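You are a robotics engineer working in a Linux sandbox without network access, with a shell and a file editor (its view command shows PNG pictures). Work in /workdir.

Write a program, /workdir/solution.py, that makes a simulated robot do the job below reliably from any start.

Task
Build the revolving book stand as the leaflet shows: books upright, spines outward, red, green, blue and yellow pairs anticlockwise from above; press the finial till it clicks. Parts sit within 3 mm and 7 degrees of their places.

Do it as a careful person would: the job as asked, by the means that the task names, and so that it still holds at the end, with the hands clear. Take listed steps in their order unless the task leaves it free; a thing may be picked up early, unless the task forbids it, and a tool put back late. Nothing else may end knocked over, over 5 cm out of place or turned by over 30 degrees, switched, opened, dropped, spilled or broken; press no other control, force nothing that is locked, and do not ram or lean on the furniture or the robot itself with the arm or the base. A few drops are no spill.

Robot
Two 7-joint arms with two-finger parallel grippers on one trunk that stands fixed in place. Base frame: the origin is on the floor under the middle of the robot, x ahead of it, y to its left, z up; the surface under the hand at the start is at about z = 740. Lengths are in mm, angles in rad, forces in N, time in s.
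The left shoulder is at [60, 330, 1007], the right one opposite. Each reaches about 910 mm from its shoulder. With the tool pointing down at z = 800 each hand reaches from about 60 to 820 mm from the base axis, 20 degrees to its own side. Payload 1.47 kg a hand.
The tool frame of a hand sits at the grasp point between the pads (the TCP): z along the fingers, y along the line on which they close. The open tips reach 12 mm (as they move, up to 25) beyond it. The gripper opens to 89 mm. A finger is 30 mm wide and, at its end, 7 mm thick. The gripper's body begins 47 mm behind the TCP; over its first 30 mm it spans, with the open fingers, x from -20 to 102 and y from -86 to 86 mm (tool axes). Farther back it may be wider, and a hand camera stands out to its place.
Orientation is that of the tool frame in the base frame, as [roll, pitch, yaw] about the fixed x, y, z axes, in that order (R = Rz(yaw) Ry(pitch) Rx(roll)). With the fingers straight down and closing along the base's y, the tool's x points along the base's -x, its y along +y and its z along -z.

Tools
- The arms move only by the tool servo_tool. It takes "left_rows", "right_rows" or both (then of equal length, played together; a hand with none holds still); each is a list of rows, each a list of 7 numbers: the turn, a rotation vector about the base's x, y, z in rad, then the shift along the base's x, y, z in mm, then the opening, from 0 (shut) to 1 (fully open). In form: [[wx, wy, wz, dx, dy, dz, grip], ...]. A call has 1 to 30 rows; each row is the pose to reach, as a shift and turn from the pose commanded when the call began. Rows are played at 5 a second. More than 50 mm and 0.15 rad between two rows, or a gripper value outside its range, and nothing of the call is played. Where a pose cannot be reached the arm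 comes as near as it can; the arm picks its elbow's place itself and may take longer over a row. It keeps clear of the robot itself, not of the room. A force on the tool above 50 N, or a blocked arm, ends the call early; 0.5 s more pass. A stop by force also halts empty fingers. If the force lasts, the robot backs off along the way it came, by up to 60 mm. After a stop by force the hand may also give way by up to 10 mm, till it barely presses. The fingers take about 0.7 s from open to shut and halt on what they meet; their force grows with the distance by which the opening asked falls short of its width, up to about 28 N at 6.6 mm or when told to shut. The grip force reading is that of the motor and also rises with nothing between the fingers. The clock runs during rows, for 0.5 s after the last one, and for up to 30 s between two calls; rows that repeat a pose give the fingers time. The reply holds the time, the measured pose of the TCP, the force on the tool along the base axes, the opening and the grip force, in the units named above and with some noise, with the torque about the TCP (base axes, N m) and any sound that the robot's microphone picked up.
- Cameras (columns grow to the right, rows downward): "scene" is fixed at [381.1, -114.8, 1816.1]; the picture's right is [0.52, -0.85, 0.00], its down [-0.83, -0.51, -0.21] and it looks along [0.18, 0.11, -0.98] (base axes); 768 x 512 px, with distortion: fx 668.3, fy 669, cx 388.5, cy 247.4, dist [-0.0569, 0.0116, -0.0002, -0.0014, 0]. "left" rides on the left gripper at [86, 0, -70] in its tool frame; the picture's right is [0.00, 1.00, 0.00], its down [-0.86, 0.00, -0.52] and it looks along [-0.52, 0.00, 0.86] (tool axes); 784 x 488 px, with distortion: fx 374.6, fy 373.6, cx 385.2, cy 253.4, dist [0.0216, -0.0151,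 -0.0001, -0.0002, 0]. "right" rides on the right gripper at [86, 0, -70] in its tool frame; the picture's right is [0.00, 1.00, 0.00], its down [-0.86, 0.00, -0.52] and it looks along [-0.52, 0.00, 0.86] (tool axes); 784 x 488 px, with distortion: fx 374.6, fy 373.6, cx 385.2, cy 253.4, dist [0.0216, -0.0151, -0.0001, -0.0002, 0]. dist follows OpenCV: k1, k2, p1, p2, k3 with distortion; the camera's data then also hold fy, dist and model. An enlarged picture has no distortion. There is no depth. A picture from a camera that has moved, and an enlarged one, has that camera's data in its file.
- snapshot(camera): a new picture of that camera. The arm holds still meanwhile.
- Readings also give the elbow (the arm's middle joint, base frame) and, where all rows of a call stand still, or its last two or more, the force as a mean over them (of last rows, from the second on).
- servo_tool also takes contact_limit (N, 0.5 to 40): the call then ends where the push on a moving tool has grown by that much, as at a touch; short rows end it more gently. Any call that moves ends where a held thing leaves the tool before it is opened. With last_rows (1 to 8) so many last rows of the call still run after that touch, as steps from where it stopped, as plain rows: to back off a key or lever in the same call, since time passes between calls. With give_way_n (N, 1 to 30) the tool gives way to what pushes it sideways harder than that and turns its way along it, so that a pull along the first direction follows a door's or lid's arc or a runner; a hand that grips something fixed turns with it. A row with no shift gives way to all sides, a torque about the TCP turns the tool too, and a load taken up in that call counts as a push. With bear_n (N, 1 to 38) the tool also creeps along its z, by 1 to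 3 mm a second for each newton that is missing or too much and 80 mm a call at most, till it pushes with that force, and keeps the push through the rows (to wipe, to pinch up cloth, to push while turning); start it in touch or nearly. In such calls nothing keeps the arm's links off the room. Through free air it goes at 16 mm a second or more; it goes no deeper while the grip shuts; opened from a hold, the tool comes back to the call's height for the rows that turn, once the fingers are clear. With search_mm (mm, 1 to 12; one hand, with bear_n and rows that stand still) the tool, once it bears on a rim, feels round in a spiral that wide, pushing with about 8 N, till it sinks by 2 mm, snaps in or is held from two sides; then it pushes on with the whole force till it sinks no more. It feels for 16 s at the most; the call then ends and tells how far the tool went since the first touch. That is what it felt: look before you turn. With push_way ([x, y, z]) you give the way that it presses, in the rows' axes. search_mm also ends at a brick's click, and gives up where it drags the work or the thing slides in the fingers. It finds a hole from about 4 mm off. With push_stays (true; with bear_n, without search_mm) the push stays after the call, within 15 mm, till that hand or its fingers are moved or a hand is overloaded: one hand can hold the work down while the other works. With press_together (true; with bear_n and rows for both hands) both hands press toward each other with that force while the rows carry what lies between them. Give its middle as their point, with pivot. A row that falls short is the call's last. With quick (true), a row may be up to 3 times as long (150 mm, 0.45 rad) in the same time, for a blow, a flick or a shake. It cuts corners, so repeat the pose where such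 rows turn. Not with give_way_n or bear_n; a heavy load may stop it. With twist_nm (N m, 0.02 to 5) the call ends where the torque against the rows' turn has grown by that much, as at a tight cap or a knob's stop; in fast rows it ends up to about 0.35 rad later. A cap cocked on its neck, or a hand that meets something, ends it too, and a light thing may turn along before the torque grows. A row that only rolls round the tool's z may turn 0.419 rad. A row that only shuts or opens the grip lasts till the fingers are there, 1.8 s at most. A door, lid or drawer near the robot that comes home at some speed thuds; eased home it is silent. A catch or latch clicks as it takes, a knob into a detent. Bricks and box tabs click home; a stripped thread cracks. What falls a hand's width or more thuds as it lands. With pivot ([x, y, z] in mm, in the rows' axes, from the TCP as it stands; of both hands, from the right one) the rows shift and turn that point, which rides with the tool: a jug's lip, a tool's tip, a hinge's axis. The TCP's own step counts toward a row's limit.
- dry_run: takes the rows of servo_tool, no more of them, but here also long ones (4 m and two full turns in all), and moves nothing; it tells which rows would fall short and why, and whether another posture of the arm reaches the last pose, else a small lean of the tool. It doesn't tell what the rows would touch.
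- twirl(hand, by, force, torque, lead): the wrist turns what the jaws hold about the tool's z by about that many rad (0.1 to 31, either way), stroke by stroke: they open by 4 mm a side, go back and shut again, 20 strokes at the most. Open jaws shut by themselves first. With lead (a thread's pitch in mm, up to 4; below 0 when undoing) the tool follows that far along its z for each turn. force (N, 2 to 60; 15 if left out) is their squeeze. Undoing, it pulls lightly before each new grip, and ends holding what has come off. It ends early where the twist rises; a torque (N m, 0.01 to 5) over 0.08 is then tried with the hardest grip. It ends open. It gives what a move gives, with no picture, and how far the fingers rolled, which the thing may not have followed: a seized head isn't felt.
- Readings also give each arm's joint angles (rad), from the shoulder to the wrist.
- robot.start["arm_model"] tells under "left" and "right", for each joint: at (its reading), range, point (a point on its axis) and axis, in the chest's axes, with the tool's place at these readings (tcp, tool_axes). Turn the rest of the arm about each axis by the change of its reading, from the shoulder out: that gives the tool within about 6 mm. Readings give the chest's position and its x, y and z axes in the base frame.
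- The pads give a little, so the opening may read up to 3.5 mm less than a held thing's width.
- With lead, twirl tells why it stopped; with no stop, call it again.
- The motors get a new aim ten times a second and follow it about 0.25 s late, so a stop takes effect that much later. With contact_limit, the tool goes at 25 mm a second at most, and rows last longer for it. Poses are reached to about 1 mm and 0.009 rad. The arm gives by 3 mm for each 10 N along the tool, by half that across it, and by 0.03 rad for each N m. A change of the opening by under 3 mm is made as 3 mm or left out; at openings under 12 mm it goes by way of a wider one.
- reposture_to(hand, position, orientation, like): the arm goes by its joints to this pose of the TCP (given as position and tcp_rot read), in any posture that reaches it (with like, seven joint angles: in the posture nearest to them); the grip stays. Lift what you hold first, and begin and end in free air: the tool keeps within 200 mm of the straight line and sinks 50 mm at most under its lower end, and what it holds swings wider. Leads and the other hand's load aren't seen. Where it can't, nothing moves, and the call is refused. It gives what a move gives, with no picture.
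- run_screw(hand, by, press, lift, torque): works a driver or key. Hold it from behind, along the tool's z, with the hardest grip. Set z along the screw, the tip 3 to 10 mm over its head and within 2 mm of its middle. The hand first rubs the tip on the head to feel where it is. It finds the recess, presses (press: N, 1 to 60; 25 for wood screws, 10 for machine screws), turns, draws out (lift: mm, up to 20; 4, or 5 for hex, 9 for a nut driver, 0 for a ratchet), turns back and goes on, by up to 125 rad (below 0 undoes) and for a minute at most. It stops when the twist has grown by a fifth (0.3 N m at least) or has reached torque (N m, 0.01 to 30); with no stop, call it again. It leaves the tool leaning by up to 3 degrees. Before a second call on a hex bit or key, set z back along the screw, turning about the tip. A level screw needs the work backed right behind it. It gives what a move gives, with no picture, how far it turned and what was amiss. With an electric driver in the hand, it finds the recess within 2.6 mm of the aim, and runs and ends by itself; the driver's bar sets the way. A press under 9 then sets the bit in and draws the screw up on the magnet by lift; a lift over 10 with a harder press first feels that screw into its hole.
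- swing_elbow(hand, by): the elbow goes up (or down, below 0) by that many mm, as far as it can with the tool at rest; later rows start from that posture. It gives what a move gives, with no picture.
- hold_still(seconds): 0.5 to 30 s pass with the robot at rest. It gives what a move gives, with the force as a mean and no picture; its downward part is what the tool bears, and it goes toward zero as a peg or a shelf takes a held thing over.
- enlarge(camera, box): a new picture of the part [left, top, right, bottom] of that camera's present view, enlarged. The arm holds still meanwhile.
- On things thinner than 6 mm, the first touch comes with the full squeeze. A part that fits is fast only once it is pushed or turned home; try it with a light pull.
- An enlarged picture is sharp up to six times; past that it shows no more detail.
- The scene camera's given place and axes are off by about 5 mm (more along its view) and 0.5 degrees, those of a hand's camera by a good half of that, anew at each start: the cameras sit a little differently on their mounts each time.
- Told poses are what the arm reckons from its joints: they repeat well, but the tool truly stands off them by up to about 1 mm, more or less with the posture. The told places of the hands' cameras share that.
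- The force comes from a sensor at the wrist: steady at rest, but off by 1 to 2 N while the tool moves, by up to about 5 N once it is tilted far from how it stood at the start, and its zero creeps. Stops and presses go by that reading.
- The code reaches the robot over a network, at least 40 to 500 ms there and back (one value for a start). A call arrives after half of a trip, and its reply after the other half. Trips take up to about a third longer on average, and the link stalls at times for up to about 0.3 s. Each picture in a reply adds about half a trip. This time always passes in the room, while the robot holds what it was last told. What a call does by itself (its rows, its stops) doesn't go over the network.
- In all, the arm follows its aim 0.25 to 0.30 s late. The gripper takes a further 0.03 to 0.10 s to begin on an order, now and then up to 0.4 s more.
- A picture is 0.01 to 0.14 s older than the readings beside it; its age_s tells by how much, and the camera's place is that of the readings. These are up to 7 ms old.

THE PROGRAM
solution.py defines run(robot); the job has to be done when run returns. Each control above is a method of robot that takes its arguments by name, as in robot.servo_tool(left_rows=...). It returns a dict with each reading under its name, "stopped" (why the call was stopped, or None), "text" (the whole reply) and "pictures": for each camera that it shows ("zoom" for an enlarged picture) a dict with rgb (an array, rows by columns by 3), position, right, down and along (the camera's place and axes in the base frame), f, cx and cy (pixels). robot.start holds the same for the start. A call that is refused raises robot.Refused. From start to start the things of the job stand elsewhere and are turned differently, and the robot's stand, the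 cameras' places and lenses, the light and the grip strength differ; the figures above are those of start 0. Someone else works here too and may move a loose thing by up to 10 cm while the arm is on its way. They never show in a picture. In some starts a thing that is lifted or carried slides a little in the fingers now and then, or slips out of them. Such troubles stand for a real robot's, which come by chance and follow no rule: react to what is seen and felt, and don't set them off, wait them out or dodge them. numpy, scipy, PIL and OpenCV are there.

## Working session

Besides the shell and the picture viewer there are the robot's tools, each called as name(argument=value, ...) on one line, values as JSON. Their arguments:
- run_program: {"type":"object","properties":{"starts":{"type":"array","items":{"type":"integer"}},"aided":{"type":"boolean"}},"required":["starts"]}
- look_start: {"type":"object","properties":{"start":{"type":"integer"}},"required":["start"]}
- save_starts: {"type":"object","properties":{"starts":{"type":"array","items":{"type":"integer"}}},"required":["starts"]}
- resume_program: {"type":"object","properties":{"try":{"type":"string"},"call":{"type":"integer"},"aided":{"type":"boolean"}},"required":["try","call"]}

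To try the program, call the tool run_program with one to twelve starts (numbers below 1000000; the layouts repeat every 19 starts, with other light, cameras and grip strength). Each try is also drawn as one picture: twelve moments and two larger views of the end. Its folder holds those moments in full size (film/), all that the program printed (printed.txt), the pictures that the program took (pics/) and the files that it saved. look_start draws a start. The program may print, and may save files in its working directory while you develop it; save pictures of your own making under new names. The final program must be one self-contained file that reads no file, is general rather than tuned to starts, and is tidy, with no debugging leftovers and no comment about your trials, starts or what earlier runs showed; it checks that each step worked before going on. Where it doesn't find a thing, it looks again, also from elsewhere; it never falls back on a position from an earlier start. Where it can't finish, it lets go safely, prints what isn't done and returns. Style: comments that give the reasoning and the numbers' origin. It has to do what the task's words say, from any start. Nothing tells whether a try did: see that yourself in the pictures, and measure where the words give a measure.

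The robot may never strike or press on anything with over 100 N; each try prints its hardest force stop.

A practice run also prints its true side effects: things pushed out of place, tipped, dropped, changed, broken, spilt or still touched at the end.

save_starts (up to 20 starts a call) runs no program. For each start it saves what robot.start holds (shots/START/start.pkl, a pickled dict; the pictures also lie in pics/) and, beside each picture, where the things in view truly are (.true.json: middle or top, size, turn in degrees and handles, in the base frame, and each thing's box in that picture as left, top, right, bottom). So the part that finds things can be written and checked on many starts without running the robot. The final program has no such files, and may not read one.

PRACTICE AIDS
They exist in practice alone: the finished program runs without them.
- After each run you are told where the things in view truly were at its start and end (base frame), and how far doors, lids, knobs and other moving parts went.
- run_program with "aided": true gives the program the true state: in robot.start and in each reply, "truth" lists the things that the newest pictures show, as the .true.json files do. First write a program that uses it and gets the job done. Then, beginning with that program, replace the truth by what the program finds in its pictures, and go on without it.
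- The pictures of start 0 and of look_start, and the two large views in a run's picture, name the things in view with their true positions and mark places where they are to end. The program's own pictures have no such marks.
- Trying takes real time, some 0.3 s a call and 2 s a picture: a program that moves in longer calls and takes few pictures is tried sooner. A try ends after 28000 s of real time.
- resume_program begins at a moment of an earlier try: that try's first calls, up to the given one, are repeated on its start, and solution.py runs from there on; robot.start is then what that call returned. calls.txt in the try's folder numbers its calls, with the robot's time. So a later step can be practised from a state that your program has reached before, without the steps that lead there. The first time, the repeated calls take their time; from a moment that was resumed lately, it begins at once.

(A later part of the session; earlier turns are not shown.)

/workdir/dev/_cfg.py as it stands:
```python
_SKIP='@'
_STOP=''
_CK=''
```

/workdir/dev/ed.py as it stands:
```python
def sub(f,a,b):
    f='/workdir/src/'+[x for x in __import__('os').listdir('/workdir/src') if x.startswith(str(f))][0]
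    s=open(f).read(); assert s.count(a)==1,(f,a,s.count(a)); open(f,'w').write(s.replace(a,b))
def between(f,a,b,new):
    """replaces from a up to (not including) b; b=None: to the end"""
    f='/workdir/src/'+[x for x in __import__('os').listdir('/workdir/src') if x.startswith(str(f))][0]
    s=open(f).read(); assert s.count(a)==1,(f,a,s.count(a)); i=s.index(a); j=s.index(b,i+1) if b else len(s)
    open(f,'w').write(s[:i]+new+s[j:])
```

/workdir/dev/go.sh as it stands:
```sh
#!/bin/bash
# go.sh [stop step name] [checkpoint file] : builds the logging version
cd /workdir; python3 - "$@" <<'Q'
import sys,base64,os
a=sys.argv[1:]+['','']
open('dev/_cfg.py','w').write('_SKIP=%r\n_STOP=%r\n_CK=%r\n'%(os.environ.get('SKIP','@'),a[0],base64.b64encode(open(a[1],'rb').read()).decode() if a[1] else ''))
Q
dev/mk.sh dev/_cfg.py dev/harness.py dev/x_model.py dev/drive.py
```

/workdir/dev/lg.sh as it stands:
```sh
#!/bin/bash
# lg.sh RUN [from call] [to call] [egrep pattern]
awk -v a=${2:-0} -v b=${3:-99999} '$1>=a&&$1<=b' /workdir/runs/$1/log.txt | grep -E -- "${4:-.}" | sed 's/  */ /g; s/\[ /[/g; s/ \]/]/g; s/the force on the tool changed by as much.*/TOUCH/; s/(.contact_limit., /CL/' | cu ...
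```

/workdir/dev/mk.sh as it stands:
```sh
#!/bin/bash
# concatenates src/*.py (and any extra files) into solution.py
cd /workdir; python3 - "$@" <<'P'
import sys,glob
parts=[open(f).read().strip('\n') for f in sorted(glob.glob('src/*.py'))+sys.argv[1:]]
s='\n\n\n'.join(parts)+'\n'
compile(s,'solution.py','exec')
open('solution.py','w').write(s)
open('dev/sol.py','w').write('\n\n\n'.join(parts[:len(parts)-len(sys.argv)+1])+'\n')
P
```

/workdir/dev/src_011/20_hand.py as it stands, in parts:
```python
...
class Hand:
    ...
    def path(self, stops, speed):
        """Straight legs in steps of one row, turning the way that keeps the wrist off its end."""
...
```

```bash
cd /workdir && cat src/25_grasp.py; W=200 dev/lg.sh 065_start232 405 700 'STEP|PICK|PRINT|DRY' | cut -c1-200 | head -70
```

```text
# ---------------------------------------------------------------------------------------------
# Ways to take hold of things.
# ---------------------------------------------------------------------------------------------

# For a standing part: its width where it is gripped, the opening on the way there, and how high
# above its underside the fingertips end.
GRIPS = {FOOT: (8, 30, 105), RING: (36, 46, 1.2), LOWER_DECK: (31, 48, 70), PARTITION: (5, 17, 63),
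         POST: (13, 28, 70), BOOK: (24, 33, 52), TOP_DECK: (36, 50, 9.5), FINIAL: (22, 31, 2)}
# The ribbed fingers do not fit between book and partition. So a book is held toward its spine,
# set down too far out (its middle still 6 mm inside the deck's edge) and then pushed in.
BOOK_GRIP, BOOK_OUT = 19.5, 24.0


class Grasp(Pose):
    """A pose of the tool round a thing. `cost` marks a second choice, and `set_tilt` is the tilt
    of the hand at which the thing can be set down again. The last `by_touch` mm of the way down
    are too tight to be planned. A grasp that is `askew` may hold the thing at more than its width."""

    def __init__(self, tool, width, opening, cost=0.0, set_tilt=0.0, by_touch=0.0, askew=False):
        super().__init__(tool.p, tool.R)
        self.width, self.opening, self.cost = width, opening, cost
        self.set_tilt, self.by_touch, self.askew = set_tilt, by_touch, askew
        self.way = unit(UP - self.R[:, 1] * self.R[2, 1])    # out of the grasp, in the plane of the pads

    def find_way(self, points):
        """Whether the way out is free: 28 mm along it, then up. From under the edge of a deck it
        has to lead back along the fingers."""
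        for way in (self.way, -self.R[:, 2]):
            if all(clearance(points, self.shifted(way * min(far, 28) + UP * max(far - 28, 0)), self.opening) > 0.5
                   for far in range(14, 150, 14)):
                self.way = way
                return True
        return False


def top_grasp(thing, heading, along=0.0, higher=0.0):
    """Fingers down along a standing thing; `heading` and `along` count from its own x."""
    width, opening, tips = GRIPS[thing.shape]
    return Grasp(thing.pose @ tool_pose([along, 0, tips + higher + tip_reach(width)], heading),
                 width, opening, cost=higher)


def plain_grasps(thing, higher=0.0):
    ways = 24 if isinstance(thing.shape, Turned) else 4 if thing.shape in (LOWER_DECK, TOP_DECK) else 2
    return [top_grasp(thing, 2 * PI * k / ways, 0, higher) for k in range(ways) if thing.stands]


def book_grasps(book):
    return [top_grasp(book, heading, BOOK_GRIP, higher) for heading in (0, PI) for higher in (0, 8) if book.stands]


def post_grasps(post):
    """A post cannot be stood on the table, so one that has fallen goes into its hole with the hand
    tilted. It is held by its upper end, or the palm would come down on a partition."""
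    if post.pose.R[2, 2] > 0.99:
        return plain_grasps(post) + plain_grasps(post, higher=11)    # the latter end above the books
    grasps, tip = any_grasps(post, 1) + any_grasps(post, -1), post.pose(UP * POST.size[2])
    # Of one that has keeled over in its hole, along a book and onto a partition, only the tip is
    # free. The fingers end 1.5 mm above the books, and their edges at that tip.
    level = DECK_SEAT + PLATE + BOOK.size[2] + 1.5
    if tip[2] > level + 2:
        heading = np.arctan2(*post.pose.R[1::-1, 2])
        place = at_height(tip - 15 * turn_z(heading)[:, 0], level + tip_reach(18))
        grasps += [Grasp(tool_pose(place, heading + half), 10.5, 24, cost=20, by_touch=14) for half in (0, PI)]
    return grasps


def finial_grasps(finial):
    """A lying finial is taken by its base with the bulb toward the camera, so that swinging the
    camera up stands it upright. Starting 0.26 rad backward keeps the palm off the top deck, and
    the fingers' edges end only 5.5 mm under the finial."""
    if abs(finial.pose.R[2, 2] + FINIAL_DROOP) > 0.15:
        return plain_grasps(finial)
    level = finial.pose @ Pose([0, 0, 7], turn([0, -PI / 2 - FINIAL_DROOP, 0]))
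    return [Grasp(level @ tool_pose([0, 0, 0], 0.0, -0.26) @ Pose([3, 0, -20.5]), *GRIPS[FINIAL][:2])]


def work_grasps(thing):
    """The grasps by which a part can be built in."""
    return {BOOK: book_grasps, POST: post_grasps, FINIAL: finial_grasps}.get(thing.shape, plain_grasps)(thing)


def ways_to_rest(thing):
    """Directions of a thing that may point up when it is put down, each with a cost."""
    if isinstance(thing.shape, Turned):
        lying = -np.eye(3)[0]
        return [(up, 0) for up in {RING: (UP, -UP), FINIAL: (UP, lying), POST: (lying,)}[thing.shape]]
    sideways = [(side * axis, 14) for axis in np.eye(3)[:2] for side in (1, -1)]
    return sideways + [(UP, 0), (-UP, 0 if thing.shape in SAME_UPSIDE_DOWN else 20)]


def pinch_face(shape, axis):
    """Points 1.5 mm apart, midway between the pads, where a pinch along one of its axes holds a part."""
    face = shape.middle + grid(*[[0] if k == axis else np.linspace(-size, size, int(size / 0.75) + 1)
                                 for k, size in enumerate(shape.size / 2)])
    if isinstance(shape, Turned):
        radius = np.interp(face[:, 2], *shape.profile.T)
        face = face[(np.hypot(face[:, 0], face[:, 1]) < 2.5) & (radius > radius.max() - 0.6)]
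    return face


def any_grasps(thing, end=0):
    """Ways to pinch a thing however it lies, such that it can be put down again; or to pinch one `end`
    of it (1 or -1), such that this can be turned upward. Near the table the hand can tilt from 0.87 rad
    camera down to 1.2 rad camera up, so a pinch at one tilt and a release at another make a quarter turn."""
    shape, grasps = thing.shape, plain_grasps(thing)
    if shape in BROAD:
        return grasps
    floor, cloud = thing.bottom + 1.2, thing.cloud
    pinches = list(enumerate(thing.pose.R.T))
    if isinstance(shape, Turned) and thing.stands:
        pinches = [(1, thing.pose.R @ turn_z(k * PI / 6)[:, 1]) for k in range(6)]
    for (axis, closing), side, tilt in itertools.product(pinches, (1, -1), (0, -0.45, 0.4, 0.75, 1.05)):
        closing, width = side * closing, shape.size[axis]
        if width > 75 or abs(closing[2]) > 0.72:
            continue
        down = unit(closing * closing[2] - UP)
        across = np.cross(closing, down)
        R = np.c_[across, closing, down] @ turn([0, tilt, 0])
        ups = [(cost, thing.pose.R @ up) for up, cost in ([(end * UP, 0)] if end else ways_to_rest(thing))]
        ways = [(cost, np.arctan2(up @ R[:, 0], -up @ R[:, 2]), up) for cost, up in ups if abs(up @ closing) < 0.01]
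        ways = [(cost + 2 * abs(then - 0.15), then, up) for cost, then, up in ways if -0.87 < then < 1.2]
        if not ways:
            continue
        cost, set_tilt, up = min(ways, key=lambda way: way[0])
        face = pinch_face(shape, axis)
        face = thing.pose(face[(face - shape.middle)[:, 2] * end > 30] if end else face)
        pads = box_corners(((-15, -width / 2 - 11, -38), (15, width / 2 + 11, 0))) @ R.T
        for along, depth in itertools.product((0, -6, 6, -12, 12, -20, 20), (7, 19, 31)):
            # The fingertips' lowest corner goes `depth` under the face's top, but not into the floor.
            tips = face.mean(0) + along * across + 15 * np.clip(2 * tilt, -1, 1) * R[:, 0]
            tips = tips + down * ((face @ down).min() + depth - ((tips + pads) @ down).max())
            tips = tips + down / down[2] * max(floor - (tips + pads)[:, 2].min(), 0)
            x, _, z = ((face - tips) @ R).T
            held = face[(abs(x) < 15) & (z < 0) & (z > -38)]
            if len(held) >= 8 and ((tips + pads) @ up).min() > (cloud @ up).min() + 0.8:
                shaky = 25 / np.sqrt(len(held)) + 0.1 * norm(held.mean(0) - thing.middle) + 2 * abs(tilt)
                tool = Pose(tips - tip_reach(width) * R[:, 2], R)
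                grasps.append(Grasp(tool, width, width + 9, cost + shaky, set_tilt))
    return grasps


def askew_grasps(thing, spindle):
    """Close by the stand the wide gripper fits only side on, however a round part lies there. Such a
    pinch turns the part or holds it askew, so it serves only to get it out into the open."""
    if thing.shape not in (POST, FINIAL) or thing.top > thing.bottom + 35 or norm(thing.middle - spindle) > 190:
        return []
    grasps, width, cloud = [], GRIPS[thing.shape][0], thing.cloud
    for along, heading, tilt, ahead in itertools.product((0, -32, 32) if thing.shape is POST else (-8, 7),
                                                         np.arange(24) * PI / 12, (-0.4, 0, 1.05), (0, -9, 9, 15)):
        place = thing.middle + along * thing.pose.R[:, 2] + ahead * turn_z(heading)[:, 0]
        tips = tool_pose(at_height(place, thing.bottom + 1.2 + 15 * abs(np.sin(tilt))), heading, tilt)
        x, y, z = tips.inverse()(cloud).T
        between = abs(y[(abs(x) < 17) & (z < 2)])
        if len(between) > 8 and between.max() < 35:
            opening = 2 * between.max() + 9
            grasps.append(Grasp(tips @ Pose([0, 0, -tip_reach(width)]), width, opening,
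                                0.2 * opening + 2 * abs(tilt) + 0.7 * abs(ahead), tilt, askew=True))
    return grasps
407 678 STEP post 4
408 678 DRY 7 [1.1 -0.1 -1.3 -35.6 55.8 -180.4 0.3] every row is in reach
409 678 DRY 7 [1.1 -0.1 -1.3 -35.6 55.8 -180.4 0.3] every row is in reach
412 683 DRY 5 [0.8 -0.7 0. -43.1 18.5 -177.5 0.3] every row is in reach
413 683 DRY 5 [0.8 -0.7 0. -43.1 18.5 -177.5 0.3] every row is in reach
417 687 DRY 5 [0.8 -0.7 0. -13. -12.8 -82.9 0.3] every row is in reach
418 687 DRY 5 [0.8 -0.7 0. -13. -12.8 -82.9 0.3] every row is in reach
418 687 PICK post [272.33 -45.37 744.52] yaw 46.67 lean [41.68 44.83] up [-0.97 -0. 0.25] bottom 740.00 grasp [271.08 -46.7 766.63] yaw -133.33 lean [36.53 39.13] w 13.40 room 13.95 cost 13.65 set -0.
430 713 DRY 10 [-1.9 -1.3 1.7 49.6 -167.5 69.9 0.] every row is in reach
442 734 PRINT post 4, attempt 1: the right arm fell short of its aim
455 759 PRINT post 4, attempt 2: the right arm fell short of its aim
493 855 DRY 7 [1.1 -0. -1.3 -23.3 137.8 -194. 1.] every row is in reach
494 855 DRY 7 [1.1 -0. -1.3 -23.3 137.8 -194. 1.] every row is in reach
497 861 DRY 5 [0.7 -0.8 -0.1 -41.7 16.8 -177.4 0.3] every row is in reach
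498 861 DRY 5 [0.7 -0.8 -0.1 -41.7 16.8 -177.4 0.3] every row is in reach
502 865 DRY 5 [0.7 -0.8 0. -13.4 -11.3 -86.9 0.3] every row is in reach
503 865 DRY 5 [0.7 -0.8 0. -13.4 -11.3 -86.9 0.3] every row is in reach
503 865 PICK post [275.46 -46.41 744.78] yaw 42.13 lean [46.35 40.88] up [-0.98 -0. 0.22] bottom 740.00 grasp [274.17 -47.58 766.63] yaw -137.87 lean [40.04 35.58] w 13.40 room 13.95 cost 13.60 set -0
515 889 DRY 10 [-2. -1.2 1.8 47. -166.6 72.3 0.] every row is in reach
527 910 PRINT post 4, attempt 3: the right arm fell short of its aim
540 933 PRINT post 4, attempt 4: the right arm fell short of its aim
584 1036 DRY 8 [1.2 0.1 -1.7 -5.2 152.2 -195.1 1.] every row is in reach
585 1036 DRY 8 [1.2 0.1 -1.7 -5.2 152.2 -195.1 1.] every row is in reach
588 1042 DRY 5 [0.7 -0.8 -0. -47.2 18.2 -177.7 0.3] every row is in reach
589 1042 DRY 5 [0.7 -0.8 -0. -47.2 18.2 -177.7 0.3] every row is in reach
593 1046 DRY 5 [0.7 -0.8 0. -13.5 -11.3 -86.5 0.3] every row is in reach
594 1046 DRY 5 [0.7 -0.8 0. -13.5 -11.3 -86.5 0.3] every row is in reach
594 1046 PICK post [276.21 -45.42 744.72] yaw 41.84 lean [46.54 40.53] up [-0.97 -0. 0.23] bottom 740.00 grasp [274.89 -46.6 766.63] yaw -138.16 lean [40.26 35.35] w 13.40 room 13.95 cost 13.61 set -0
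606 1071 DRY 10 [-2. -1.2 1.8 46.1 -167.5 71.6 0.] every row is in reach
618 1091 PRINT post 4, attempt 5: the right arm fell short of its aim
631 1114 PRINT post 4, attempt 6: the right arm fell short of its aim
673 1221 DRY 9 [1.2 0.5 -2.1 -5.2 169.6 -193.9 1.] every row is in reach
674 1221 DRY 9 [1.2 0.5 -2.1 -5.2 169.6 -193.9 1.] every row is in reach
677 1228 DRY 5 [0.7 -0.8 -0. -39.4 19. -177.9 0.3] every row is in reach
678 1228 DRY 5 [0.7 -0.8 -0. -39.4 19. -177.9 0.3] every row is in reach
682 1232 DRY 5 [0.7 -0.8 0. -15. -11.1 -92.3 0.3] every row is in reach
683 1232 DRY 5 [0.7 -0.8 0. -15. -11.1 -92.3 0.3] every row is in reach
683 1232 PICK post [278.35 -48.37 740.83] yaw 38.90 lean [49.63 37.93] up [-0.98 0. 0.2] bottom 735.91 grasp [277.02 -49.45 764.27] yaw -141.10 lean [42.46 33.] w 13.40 room 11.60 cost 14.00 set -0.73
695 1256 DRY 10 [-2. -1.2 1.8 43.8 -165.3 74.9 0.] every row is in reach
```

```bash
cd /workdir && W=190 dev/lg.sh 065_start232 418 456 ' \. |PRINT|REFUSED' | cut -c1-190; echo; W=190 dev/lg.sh 065_start232 690 715 ' \. |PRINT|REFUSED' | cut -c1-190
```

```text
419 690 . r ser 4 [0. 0. 96.4] -> [284.0, -34.3, 946.5] F [-1.1, -0.5, -0.7] o 22.90 j357 [0.52 0.2 -0.06 1.04] 
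420 694 . r ser 9 [-13. -12.7 0.4] -> [271.1, -46.4, 946.4] F [-0.5, -0.2, -0.3] o 22.90 j357 [-0.56 -2.26 1.94 0.32] 
421 696 . r swi 1 [0 0 0] -> [271.3, -46.7, 947.0] F [0.0, -0.2, -0.3] o 22.90 j357 [-0.15 -2.53 2.47 0.13] 
422 700 . r ser 20 [0. -0.1 -98.6] CL5) -> [271.7, -46.5, 847.2] F [-0.3, -0.1, -0.2] o 22.90 j357 [-0.34 -2.84 2.84 0.59] 
423 703 . r ser 8 [0. 0. -39.5] CL5) -> [271.5, -46.9, 807.9] F [-0.3, -0.3, -0.1] o 22.90 j357 [-0.34 -2.9 3. 0.79] 
424 707 . r ser 9 [0. 0. -41.7] CL5) -> [271.2, -46.7, 766.4] F [-0.1, -0.3, -0.4] o 22.90 j357 [-1.93 -3.05 2.55 1.09] 
425 708 . r ser 1 [0. 0. 0.] -> [271.5, -46.8, 766.4] F [-0.1, -0.3, -0.5] o 13.10 j357 [-1.93 -3.05 2.55 1.09] 
427 710 . r ser 2 [0. 0. 4.] -> [271.5, -46.6, 770.5] F [-0.3, -0.2, -0.5] o 13.10 j357 [-1.89 -3.04 2.55 1.07] 
428 711 . r ser 2 [0. 0. 8.] -> [271.6, -46.4, 778.6] F [-0.1, -0.3, -0.6] o 13.10 j357 [-1.79 -3.01 2.55 1.03] 
429 713 . r ser 3 [0. 0. 16.] -> [271.3, -47.2, 794.0] F [-0.3, 0.0, -0.3] o 13.10 j357 [-1.59 -2.97 2.53 0.96] 
431 715 . r ser 5 [0. 0. 154.2] -> [271.1, -46.7, 949.4] F [0.1, 0.2, -0.5] o 13.10 j357 [-0.72 -2.16 1.74 0.43] 
432 716 . r swi 1 [0 0 0] -> [271.6, -46.5, 948.6] F [-0.1, -0.1, -0.1] o 13.10 j357 [-0.08 -2.59 2.56 0.11] 
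433 723 . r ser 20 [41.3 -139.6 53.6] -> [312.5, -186.3, 1002.7] F [-0.5, -0.6, -0.7] o 13.10 j357 [-0.62 -1.09 -1.53 1.78] 
434 724 . r ser 5 [8.3 -27.9 10.8] -> [321.3, -214.5, 1013.1] F [-0.3, -0.7, -0.8] o 13.10 j357 [-0.56 -1.3 -2.2 1.7] 
435 726 . r swi 1 [0 0 0] -> [321.0, -214.0, 1013.6] F [-0.1, -0.1, -0.4] o 13.10 j357 [-0.2 -0.41 -2.84 0.78] 
436 728 . r ser 2 [-0.1 0. -38.] -> [321.4, -214.4, 975.0] F [-0.7, -0.2, -0.8] o 13.10 j357 [-0.63 -1.08 -2.46 1.04] 
439 730 . r ser 5 [-5.9 -5.9 -83.9] -> [320.4, -214.1, 962.7] F [-0.4, -0.1, -0.8] o 13.10 j357 [-0.81 -1.4 -2.32 1.5] 
440 732 . r swi 1 [0 0 0] -> [320.8, -214.5, 963.2] F [-0.5, -0.4, -0.5] o 13.10 j357 [-0.81 -1.4 -2.33 1.5] 
441 733 . r ser 7 [-5.4 -6.1 -71.5] CL8) -> [320.8, -214.5, 960.7] F [-0.1, -0.1, -0.4] o 13.10 j357 [-0.83 -1.41 -2.33 1.5] 
442 734 . r swi 1 [0 0 0] -> [320.7, -214.5, 960.7] F [-0.1, -0.1, -0.4] o 13.10 j357 [-0.83 -1.41 -2.33 1.5] 
442 734 PRINT post 4, attempt 1: the right arm fell short of its aim
443 735 . r ser 3 [0. 0. 52.6] -> [320.8, -214.9, 1013.5] F [-0.3, -0.5, -0.6] o 13.10 j357 [-0.57 -1.17 -2.29 1.41] 
444 738 . r ser 6 [13.5 6. 41.4] -> [334.0, -209.2, 1054.3] F [-1.0, -0.3, -0.4] o 13.10 j357 [-0.76 -0.66 -2.36 1.75] 
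445 740 . r swi 1 [0 0 0] -> [334.5, -208.9, 1053.5] F [-1.1, -0.6, -0.4] o 13.10 j357 [-0.19 -0.11 -3. 1.43] 
446 742 . r rep 1 [0 0 0] -> [334.3, -208.3, 1054.6] F [-1.3, -0.6, 0.0] o 13.10 j357 [-0.34 -0.21 -2.88 1.45] 
447 747 . r ser 20 [-58.8 155.2 -101.] -> [275.6, -53.3, 953.8] F [-0.2, 0.0, -0.3] o 13.10 j357 [0.51 2.31 -1.94 0.11] 
448 748 . r ser 2 [-2.9 7.7 -5.1] -> [272.6, -45.4, 948.9] F [-0.3, -0.2, -0.4] o 13.10 j357 [0.83 2.62 -1.98 0.11] 
449 750 . r swi 1 [0 0 0] -> [272.4, -45.7, 948.7] F [-0.5, -0.5, 0.1] o 13.10 j357 [0.5 3.03 -2.65 0.06] 
450 754 . r ser 20 [-0. 0. -98.] CL6) -> [273.0, -45.2, 878.7] F [-0.4, 0.0, -0.4] o 13.10 j357 [1.04 3.06 -2.38 0.35] 
451 755 . r ser 12 [-0. 0. -58.8] CL6) -> [273.0, -45.3, 878.8] F [-0.4, 0.1, -0.3] o 13.10 j357 [1.04 3.06 -2.38 0.35] 
452 756 . r ser 2 [-0. 0. -2.] -> [273.0, -45.3, 878.8] F [-0.4, -0.1, -0.4] o 13.10 j357 [1.04 3.06 -2.38 0.35] 
453 757 . r swi 1 [0 0 0] -> [273.0, -45.3, 878.8] F [-0.4, 0.0, -0.4] o 13.10 j357 [1.04 3.06 -2.38 0.35] 
454 758 . r ser 9 [-0.4 -0.3 -88.9] CL8) -> [273.0, -45.3, 878.8] F [-0.4, 0.1, -0.3] o 13.10 j357 [1.04 3.06 -2.38 0.35] 
455 759 . r swi 1 [0 0 0] -> [273.0, -45.3, 878.8] F [-0.4, 0.0, -0.3] o 13.10 j357 [1.04 3.06 -2.38 0.35] 
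455 759 PRINT post 4, attempt 2: the right arm fell short of its aim
456 760 . r ser 3 [0. 0. 69.9] -> [273.2, -45.6, 948.4] F [-0.6, 0.2, -0.3] o 13.10 j357 [0.73 2.75 -2.2 0.09] 

690 1252 . r ser 1 [0. 0. 0.] -> [277.2, -49.6, 764.6] F [0.3, -0.5, -0.7] o 13.10 j357 [0.4 -2.69 3.06 1.02] 
692 1253 . r ser 2 [0. 0. 4.] -> [277.4, -49.7, 768.3] F [0.2, -0.7, -1.1] o 13.10 j357 [0.41 -2.69 3.06 1.] 
693 1254 . r ser 2 [0. 0. 8.] -> [277.4, -49.6, 776.6] F [-0.4, -0.5, -1.5] o 13.10 j357 [0.41 -2.68 3.06 0.95] 
694 1256 . r ser 3 [0. 0. 16.1] -> [277.1, -49.6, 792.6] F [0.7, -0.8, -1.0] o 13.10 j357 [0.41 -2.67 3.05 0.86] 
696 1258 . r ser 5 [0. 0. 156.7] -> [276.5, -49.8, 948.7] F [0.1, -0.4, -1.1] o 13.10 j357 [0.21 -2.4 2.6 0.09] 
697 1259 . r swi 1 [0 0 0] -> [276.7, -49.8, 948.8] F [0.1, -0.4, -1.1] o 13.10 j357 [0.21 -2.4 2.6 0.09] 
698 1264 . r ser 20 [36.6 -137.7 55.2] -> [313.7, -186.8, 1004.3] F [-0.6, -1.0, -1.8] o 13.10 j357 [0.73 -2.84 0.29 -0.93] 
699 1266 . r ser 5 [7.3 -27.6 11.1] -> [321.2, -214.9, 1014.8] F [0.0, -0.4, -1.2] o 13.10 j357 [0.13 -2.71 -0.49 -0.67] 
700 1268 . r swi 1 [0 0 0] -> [321.2, -215.0, 1015.4] F [-0.1, -0.8, -1.3] o 13.10 j357 [0.06 -3.05 -0.07 -0.62] 
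701 1269 . r ser 2 [0. 0. -37.9] -> [321.3, -214.7, 977.5] F [0.0, -0.8, -1.5] o 13.10 j357 [0.07 -2.93 -0.22 -0.52] 
704 1272 . r ser 5 [-9.1 -6.5 -84.7] -> [311.2, -221.2, 892.3] F [0.0, -0.5, -1.6] o 13.10 j357 [-0.04 -2.77 -0.51 -0.25] 
707 1274 . r ser 2 [7.5 6.7 -14.7] -> [319.5, -214.9, 877.8] F [0.1, -0.8, -1.6] o 13.10 j357 [-0.05 -2.75 -0.52 -0.16] 
708 1275 . r ser 1 [0. 0.3 0.] -> [319.9, -214.2, 877.8] F [0.5, -0.7, -1.6] o 13.10 j357 [-0.05 -2.75 -0.52 -0.15] 
709 1277 . r ser 5 [0. 0. -6.8] CL4) -> [319.7, -214.2, 871.5] F [0.0, -0.7, -1.6] o 13.10 j357 [-0.07 -2.75 -0.52 -0.12] 
710 1279 . r ser 7 [0. 0. -8.5] CL4) -> [320.2, -214.3, 866.0] F [0.0, -0.7, -0.4] o 13.10 j357 [-0.09 -2.75 -0.52 -0.09] {'stopped': "stopped in row 7 (right hand): TOUCH
711 1280 . r ser 1 [0. 0. 0.] -> [319.7, -214.3, 865.7] F [-0.1, -1.0, -1.1] o 22.90 j357 [-0.09 -2.75 -0.52 -0.09] 
712 1282 . r ser 3 [0. 0. 84.8] -> [318.8, -214.5, 951.0] F [0.2, -0.4, -1.6] o 22.90 j357 [0.09 -2.72 -0.5 -0.47] 
714 1284 . r ser 3 [16.9 -41.7 0.3] -> [336.8, -256.0, 951.0] F [0.1, -0.4, -1.4] o 22.90 j357 [-0.14 -2.72 -0.75 -0.46] 
```

```bash
cd /workdir && python3 - <<'P'
import sys; sys.path.insert(0,'dev')
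from ed import sub
sub('40','''                self.tried += [self.trying] if self.trying else []
''','''                if self.trying:
                    self.tried.append(self.trying)
                elif self.working.thing and isinstance(trouble, OutOfReach):
                    self.tried.append(self.working.grasp)    # another grasp leads to another posture
''')
P
diff -r src keep/src_065; ls runs/065_start232/ck_407.pkl && dev/go.sh "red book 1" runs/065_start232/ck_407.pkl && grep -n "_STOP" solution.py | cut -c1-150
```

```text
diff -r src/40_job.py keep/src_065/40_job.py
81,84c81
<                 if self.trying:
<                     self.tried.append(self.trying)
<                 elif self.working.thing and isinstance(trouble, OutOfReach):
<                     self.tried.append(self.working.grasp)    # another grasp leads to another posture
---
>                 self.tried += [self.trying] if self.trying else []
runs/065_start232/ck_407.pkl
2585:_STOP='red book 1'
2678:    if name==_STOP: raise SystemExit
```

resume_program(try="065_start232", call=407)

```text
start 232: the program ran to its end; ended at 918 s after 131 calls; force stops 0; side effects: none; picture: runs/066_start232/film.png
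truly, at the start (base frame, mm): weighted foot middle [490.0, -143.0, 818.0], turned -19.0 degrees; bearing ring middle [468.0, 72.0, 752.0], turned -146.0 degrees; lower deck middle [515.0, 195.0, 795.0], turned -92.0 degrees; top deck middle [349.0, 200.0, 759.0], turned -92.0 degrees; partition middle [298.0, 54.0, 792.0], turned -92.0 degrees; turned post middle [330.0, -291.0, 799.0], turned -90.0 degrees; miniature book middle [505.0, -346.0, 783.0], turned -87.0 degrees; miniature book middle [584.0, -463.0, 775.0], turned 162.0 degrees; partition middle [340.0, 53.0, 792.0], turned -92.0 degrees; turned post middle [330.0, -347.0, 799.0], turned -90.0 degrees; miniature book middle [413.0, -288.0, 783.0], turned -94.0 degrees; miniature book middle [352.0, -539.0, 775.0], turned -153.0 degrees; partition middle [382.0, 51.0, 792.0], turned -92.0 degrees; turned post middle [330.0, -403.0, 799.0], turned -90.0 degrees; miniature book middle [413.0, -462.0, 783.0], turned -88.0 degrees; miniature book middle [505.0, -288.0, 783.0], turned -92.0 degrees
truly, at the end (base frame, mm): weighted foot middle [406.0, -141.0, 818.0], turned -21.0 degrees; bearing ring middle [406.0, -141.0, 762.0], turned -136.0 degrees; lower deck middle [407.0, -140.0, 813.0], turned -89.0 degrees; top deck middle [349.0, 201.0, 759.0], turned -92.0 degrees; partition middle [394.0, -185.0, 816.0], turned -90.0 degrees; turned post middle [473.0, -205.0, 821.0], turned -135.0 degrees; miniature book middle [505.0, -346.0, 783.0], turned -87.0 degrees; miniature book middle [584.0, -463.0, 775.0], turned 162.0 degrees; partition middle [451.0, -154.0, 815.0], turned 1.0 degrees; turned post middle [343.0, -206.0, 821.0], turned 19.0 degrees; miniature book middle [413.0, -288.0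, 783.0], turned -94.0 degrees; partition middle [419.0, -97.0, 816.0], turned 91.0 degrees; turned post middle [471.0, -75.0, 821.0], turned -67.0 degrees; miniature book middle [413.0, -462.0, 783.0], turned -88.0 degrees; miniature book middle [505.0, -288.0, 783.0], turned -92.0 degrees; partition middle [363.0, -127.0, 816.0], turned 0.0 degrees
post 4, attempt 1: the right arm fell short of its aim
post 4, attempt 2: the right arm fell short of its aim
```

```bash
cd /workdir && W=190 dev/lg.sh 066_start232 0 1000 ' \. |PRINT|REFUSED|PICK|SETTLE|LOWER' | cut -c1-190 | tail -48
```

```text
474 816 . r ser 1 [0.4 -0.1 0.] -> [272.2, -45.8, 790.1] F [0.0, 0.0, 0.0] o 13.10 j357 [-0.88 -2.92 3.06 0.9] 
475 816 . r ser 1 [0.5 -0.1 0.] -> [273.1, -46.1, 790.0] F [0.1, -0.2, 0.1] o 13.10 j357 [-0.89 -2.92 3.06 0.9] 
475 816 SETTLE [-0.08 -0. 0.09] yaw -0.14 lean [0.1 -0.27]
476 819 . r ser 7 [0. 0. -9.] CL3) -> [272.9, -45.8, 780.8] F [0.2, -0.2, 0.1] o 13.10 j357 [-1.74 -2.96 2.89 0.98] 
477 820 . r ser 2 [0. 0. -8.9] CL6) -> [272.9, -45.4, 771.6] F [-0.1, -0.2, 0.2] o 13.10 j357 [-1.9 -3. 2.78 1.05] 
478 822 . r ser 6 [0. 0. -7.7] CL3) -> [273.6, -45.7, 765.2] F [0.5, -0.1, 0.6] o 12.80 j357 [-1.97 -3.05 2.64 1.1] {'stopped': "stopped in row 6 (right hand): TOUCH
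478 822 LOWER post None [338.66 23.61 766.13] 768.65
479 823 . r ser 1 [0. 0. 0.] -> [273.5, -45.7, 765.2] F [0.6, 0.1, 0.0] o 22.90 j357 [-1.97 -3.05 2.64 1.1] 
480 825 . r ser 4 [0. 0. 30.] -> [273.4, -45.6, 795.3] F [-0.6, -0.2, -0.3] o 22.90 j357 [-1.53 -2.96 2.66 0.94] 
481 827 . r ser 5 [0. 0. 151.2] -> [272.8, -45.6, 946.9] F [-0.5, 0.2, -0.1] o 22.90 j357 [-0.69 -2.24 1.83 0.4] 
482 828 . r swi 1 [0 0 0] -> [273.5, -45.8, 946.5] F [-0.2, 0.1, 0.4] o 22.90 j357 [-0.18 -2.57 2.48 0.15] 
483 834 . r ser 20 [16.6 -165.2 11.3] -> [290.3, -210.9, 957.7] F [-1.2, -0.8, -0.3] o 88.40 j357 [-0.94 -0.84 -1.93 1.97] 
484 836 . r ser 5 [3.3 -33.1 2.2] -> [293.5, -244.2, 960.0] F [-0.9, -0.3, -0.3] o 88.40 j357 [-0.79 -0.96 -2.44 2.11] 
485 838 . r swi 1 [0 0 0] -> [293.1, -244.0, 960.3] F [-1.1, -0.8, -0.3] o 88.40 j357 [-0.76 -0.7 -2.85 1.58] 
487 840 . r swi 1 [0 0 0] -> [293.1, -243.9, 960.1] F [-1.0, -0.5, -0.1] o 88.40 j357 [-0.63 -0.54 -3.04 1.41] 
488 844 . r ser 20 [32.6 0.1 0.] -> [325.5, -243.9, 960.1] F [-1.1, -0.7, -0.1] o 88.40 j357 [-0.21 -0.14 -0.71 1.18] 
489 848 . r ser 15 [22.8 0. 0.] -> [348.9, -244.0, 960.1] F [-0.6, -0.5, -0.5] o 88.40 j357 [0.17 0.1 1. 1.14] 
491 852 . r ser 13 [1.9 55.7 -0.] -> [350.6, -188.2, 960.1] F [-1.2, -0.7, 0.0] o 88.40 j357 [-0.02 -0.01 -0.27 1.11] 
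493 856 . r ser 12 [-55.3 3.8 -0.] -> [295.5, -184.5, 960.7] F [-0.7, -0.4, -0.1] o 88.40 j357 [-0.25 -0.17 -1.55 1.2] 
497 862 . r ser 12 [60.8 161. -14.1] -> [355.9, -22.8, 945.4] F [-1.2, -0.9, -0.5] o 22.30 j357 [0.1 0.02 -0.02 1.03] 
501 864 . r ser 3 [-57.9 -3.6 0.1] -> [297.7, -27.3, 945.8] F [-0.8, -0.8, -0.3] o 22.30 j357 [0.16 0.05 0.11 1.03] 
502 866 . r ser 4 [0.1 0. -92.] -> [297.3, -27.2, 854.0] F [-0.7, -0.4, 0.1] o 22.30 j357 [0.18 0.03 0.13 0.73] 
505 866 PICK post [277. -46.48 744.71] yaw 43.27 lean [45.17 41.88] up [-0.97 -0. 0.23] bottom 740.00 grasp [284.45 -39.46 766.63] yaw -136.73 lean [39.17 36.48] w 13.40 room 13.75 cost 16.1
506 869 . r ser 4 [0. 0. 92.] -> [298.4, -27.5, 946.4] F [-1.2, -0.4, -0.3] o 22.30 j357 [0.17 0.05 0.11 1.03] 
507 873 . r ser 9 [-13.7 -12.3 0.4] -> [283.6, -39.8, 946.4] F [0.2, 0.2, 0.2] o 22.30 j357 [-0.42 -2.28 2.12 0.31] 
508 874 . r swi 1 [0 0 0] -> [284.0, -39.7, 946.5] F [0.1, -0.2, -0.1] o 22.30 j357 [-0.32 -2.33 2.22 0.26] 
509 879 . r ser 20 [0.1 0. -99.7] CL5) -> [284.8, -39.1, 846.5] F [-0.1, -0.3, 0.2] o 22.30 j357 [-0.55 -2.74 2.74 0.65] 
510 881 . r ser 8 [0. 0. -39.9] CL5) -> [284.6, -39.5, 807.1] F [0.2, 0.0, 0.4] o 22.30 j357 [-0.55 -2.81 2.97 0.8] 
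511 885 . r ser 9 [0. 0. -40.2] CL5) -> [284.1, -39.4, 766.4] F [-0.2, -0.1, 0.4] o 22.30 j357 [-1.95 -2.99 2.47 1.14] 
512 886 . r ser 1 [0. 0. 0.] -> [284.1, -39.5, 766.5] F [-0.1, -0.3, 0.4] o 13.10 j357 [-1.95 -2.99 2.47 1.14] 
514 888 . r ser 2 [0. 0. 4.] -> [284.1, -39.8, 770.0] F [-0.2, -0.2, 0.0] o 13.10 j357 [-1.91 -2.97 2.47 1.12] 
515 889 . r ser 2 [0. 0. 7.9] -> [284.1, -39.6, 778.1] F [0.4, 0.2, 0.0] o 13.10 j357 [-1.83 -2.94 2.48 1.09] 
516 890 . r ser 3 [0. 0. 15.8] -> [284.4, -39.4, 793.6] F [-0.4, -0.4, -0.1] o 13.10 j357 [-1.68 -2.9 2.45 1.02] 
520 893 . r ser 5 [0. 0. 154.6] -> [285.0, -39.1, 949.2] F [-0.5, -0.1, -0.3] o 13.10 j357 [-0.81 -2.14 1.73 0.6] 
521 895 . r swi 1 [0 0 0] -> [284.4, -39.2, 948.7] F [0.1, -0.4, 0.0] o 13.10 j357 [-0.2 -2.38 2.32 0.21] 
522 900 . r ser 20 [33.8 -138.6 41.2] -> [318.0, -177.5, 990.3] F [-0.7, -0.8, -0.3] o 13.10 j357 [-2.32 -2.71 0. -0.98] 
523 902 . r ser 7 [10.1 -41.5 12.3] -> [328.6, -219.0, 1001.7] F [-0.2, -0.1, -0.3] o 13.10 j357 [-3.05 -2.2 -1.65 -0.93] 
524 903 . r ser 2 [-0. -0.1 -37.9] -> [328.0, -219.9, 964.4] F [-0.2, -0.1, 0.4] o 13.10 j357 [-3. -2.08 -1.87 -0.89] 
527 906 . r ser 5 [-7.6 -5.3 -83.5] -> [320.8, -225.3, 880.6] F [-0.2, -0.2, -0.2] o 13.10 j357 [-2.85 -1.71 -2.53 -0.81] 
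530 908 . r ser 2 [7.5 5.5 -15.] -> [328.2, -219.0, 866.1] F [0.0, -0.2, -0.4] o 13.10 j357 [-2.76 -1.55 -2.68 -0.79] 
531 909 . r ser 1 [0.2 -0.3 0.] -> [328.3, -219.1, 866.2] F [-0.1, -0.2, -0.4] o 13.10 j357 [-2.76 -1.55 -2.68 -0.79] 
531 909 SETTLE [-0.12 -0.47 0.33] yaw 0.06 lean [-0.18 0.15]
532 911 . r ser 6 [0. 0. -7.3] CL4) -> [328.3, -219.4, 858.8] F [-0.3, -0.5, -0.3] o 13.10 j357 [-2.58 -1.48 -2.75 -0.82] 
533 913 . r ser 6 [0. 0. -7.9] CL4) -> [328.8, -220.1, 854.1] F [-0.2, -0.5, 0.7] o 13.10 j357 [-2.58 -1.44 -2.81 -0.81] {'stopped': "stopped in row 6 (right hand): TOUCH
533 913 LOWER post None [342.98 -206.04 772.74] 773.53
534 914 . r ser 1 [0. 0. 0.] -> [328.8, -220.1, 854.1] F [0.0, -0.4, -0.1] o 22.90 j357 [-2.58 -1.44 -2.81 -0.81] 
535 916 . r ser 4 [0. 0. 99.4] -> [328.7, -218.9, 952.7] F [-0.2, 0.0, -0.3] o 22.90 j357 [-2.65 -1.89 -2.09 -1.1] 
537 918 . r ser 3 [-31.7 31.9 -0.4] -> [296.5, -187.9, 952.8] F [0.1, -0.2, -0.5] o 22.90 j357 [-2.64 -1.87 -1.95 -1.18] 
```

```bash
cd /workdir && dev/mk.sh && python3 dev/lint.py | grep -v " top" | head; awk 'length>120' solution.py | wc -l; grep -n -i "trial\|start [0-9]\|earlier run\|debug\|open(\|imwrite\|pickle\|truth\|TODO" solution.py | cut -c1-150; cp -r src keep/src_067; md5sum solution.py; wc -l solution.py; sed -n 1,130p solution.py
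```

```text
unused methods []
unused attrs set()
[]
0
549:    A cloud of trial poses that shrinks round the best one gets past stray edges; least squares
566:                trials = np.vstack([np.zeros(6), self.DICE.normal(size=(500, 6))]) * share * spread
568:                moved = (trials @ J.T / width).astype(np.float32)
572:                self.step += trials[np.argmax(near.mean(1) - 0.002 * (((self.step + trials) / spread) ** 2).sum(1))]
843:            middle, R = (trials[rated.argmax()] for trials in brood)
1568:            trials = [(score, pose, False) for score, pose in FINDERS[shape](plan)]
1569:            trials += [(0.55, hint.pose, False) for hint in self.hints + self.table.racked if hint.shape is shape]
1577:                trials += [(score, pose, True) for score, pose in poses]
1579:            for score, pose, anyhow in trials:
1479388d797fa4e7e9cdce5d2b898791  solution.py
2581 solution.py
"""Builds the revolving book stand in the leaflet's order: foot, bearing ring, lower deck, partitions,
posts, books, top deck, finial. The right arm fits the posts and books, the left arm all the rest.

The hand cameras find the parts by colour and measure them by fitting models of their edges. Holes
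and slots leave under a millimetre of play, far less than the cameras' places are told to. So each
camera is calibrated on the lower deck, a load and its place are measured just before they meet, and
the last stretch goes by touch. A step that fails its check is repeated after a fresh look.

Lengths are in mm, angles in rad and forces in N."""
import itertools
from collections import Counter
from contextlib import suppress
from functools import partial

import cv2
import numpy as np
from scipy import ndimage
from scipy.spatial import cKDTree
from scipy.spatial.transform import Rotation

PI = np.pi
UP = np.array([0.0, 0.0, 1.0])
# These four come from the robot's description; a hand tilted by CAMERA_TILT looks straight down.
TABLE = 740.0
FULL_OPENING = 89.0
SHOULDER = {"left": np.array([60.0, 330.0, 1007.0]), "right": np.array([60.0, -330.0, 1007.0])}
CAMERA_TILT = 0.543
TRAY = TABLE + 8    # the trays' floors are 8 mm thick


class Trouble(Exception):
    """A step did not work out."""


class OutOfReach(Trouble):
    """An arm stopped short in free air."""


def turn(vector):
    return Rotation.from_rotvec(np.array(vector, float)).as_matrix()


def turn_z(angle):
    c, s = np.cos(angle), np.sin(angle)
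    return np.array([[c, -s, 0.0], [s, c, 0.0], [0.0, 0.0, 1.0]])


def turn_vector(matrix):
    return Rotation.from_matrix(matrix).as_rotvec()


def wrap(angle, period=2 * PI):
    return (angle + period / 2) % period - period / 2


def norm(vector):
    return float(np.linalg.norm(vector))


def unit(vector):
    return vector / norm(vector)


def grid(*axes):
    return np.stack(np.meshgrid(*axes, indexing="ij"), axis=-1).reshape(-1, len(axes)).astype(float)


def at_height(point, z):
    return np.array([point[0], point[1], z], float)


def distances(points, others):
    """How far each point is from the nearest of the others, seen from above."""
    return cKDTree(others[:, :2]).query(points[:, :2])[0]


class Pose:
    """A place p and axes R; `a @ b` chains two poses, `a(points)` carries points along."""

    def __init__(self, p=(0, 0, 0), R=np.eye(3)):
        self.p, self.R = np.array(p, float), np.array(R, float)

    def __call__(self, points):
        return np.asarray(points, float) @ self.R.T + self.p

    def __matmul__(self, other):
        return Pose(self(other.p), self.R @ other.R)

    def inverse(self):
        return Pose(-self.p @ self.R, self.R.T)

    def shifted(self, by):
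        return Pose(self.p + by, self.R)

    def toward(self, other, share):
        return Pose(self.p + share * (other.p - self.p), turn(share * turn_vector(other.R @ self.R.T)) @ self.R)

    def angle_to(self, other):
        return norm(turn_vector(self.R @ other.R.T))

    @property
    def yaw(self):
        """Taken from the y axis, which stays level when a hand tilts about its closing line."""
        return float(np.arctan2(-self.R[0, 1], self.R[1, 1]))


def upright(point, yaw=0.0):
    return Pose(point, turn_z(yaw))


def nudged(pose, step, about=(0, 0, 0)):
    """The pose after a shift and a turn (six numbers) in its own axes, about a point of its own."""
    R = turn(step[3:])
    return pose @ Pose(np.add(step[:3], about) - R @ about, R)


def tool_pose(point, heading, tilt=0.0):
    """Fingers down with the camera on the side `heading`; `tilt` swings the tips to that side."""
    return Pose(point, turn_z(heading) @ np.diag([1.0, -1.0, -1.0]) @ turn([0, tilt, 0]))


def heading_of(tool):
    return wrap(tool.yaw + PI)


def tip_reach(opening):
    """How far the tips stand beyond the TCP: they swing on 55 mm links, from 25 mm at an
    opening of 18 mm to 12 mm when fully open."""
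    return np.sqrt(55.0 ** 2 - ((opening - 18.0) / 2) ** 2) - 30.0
```

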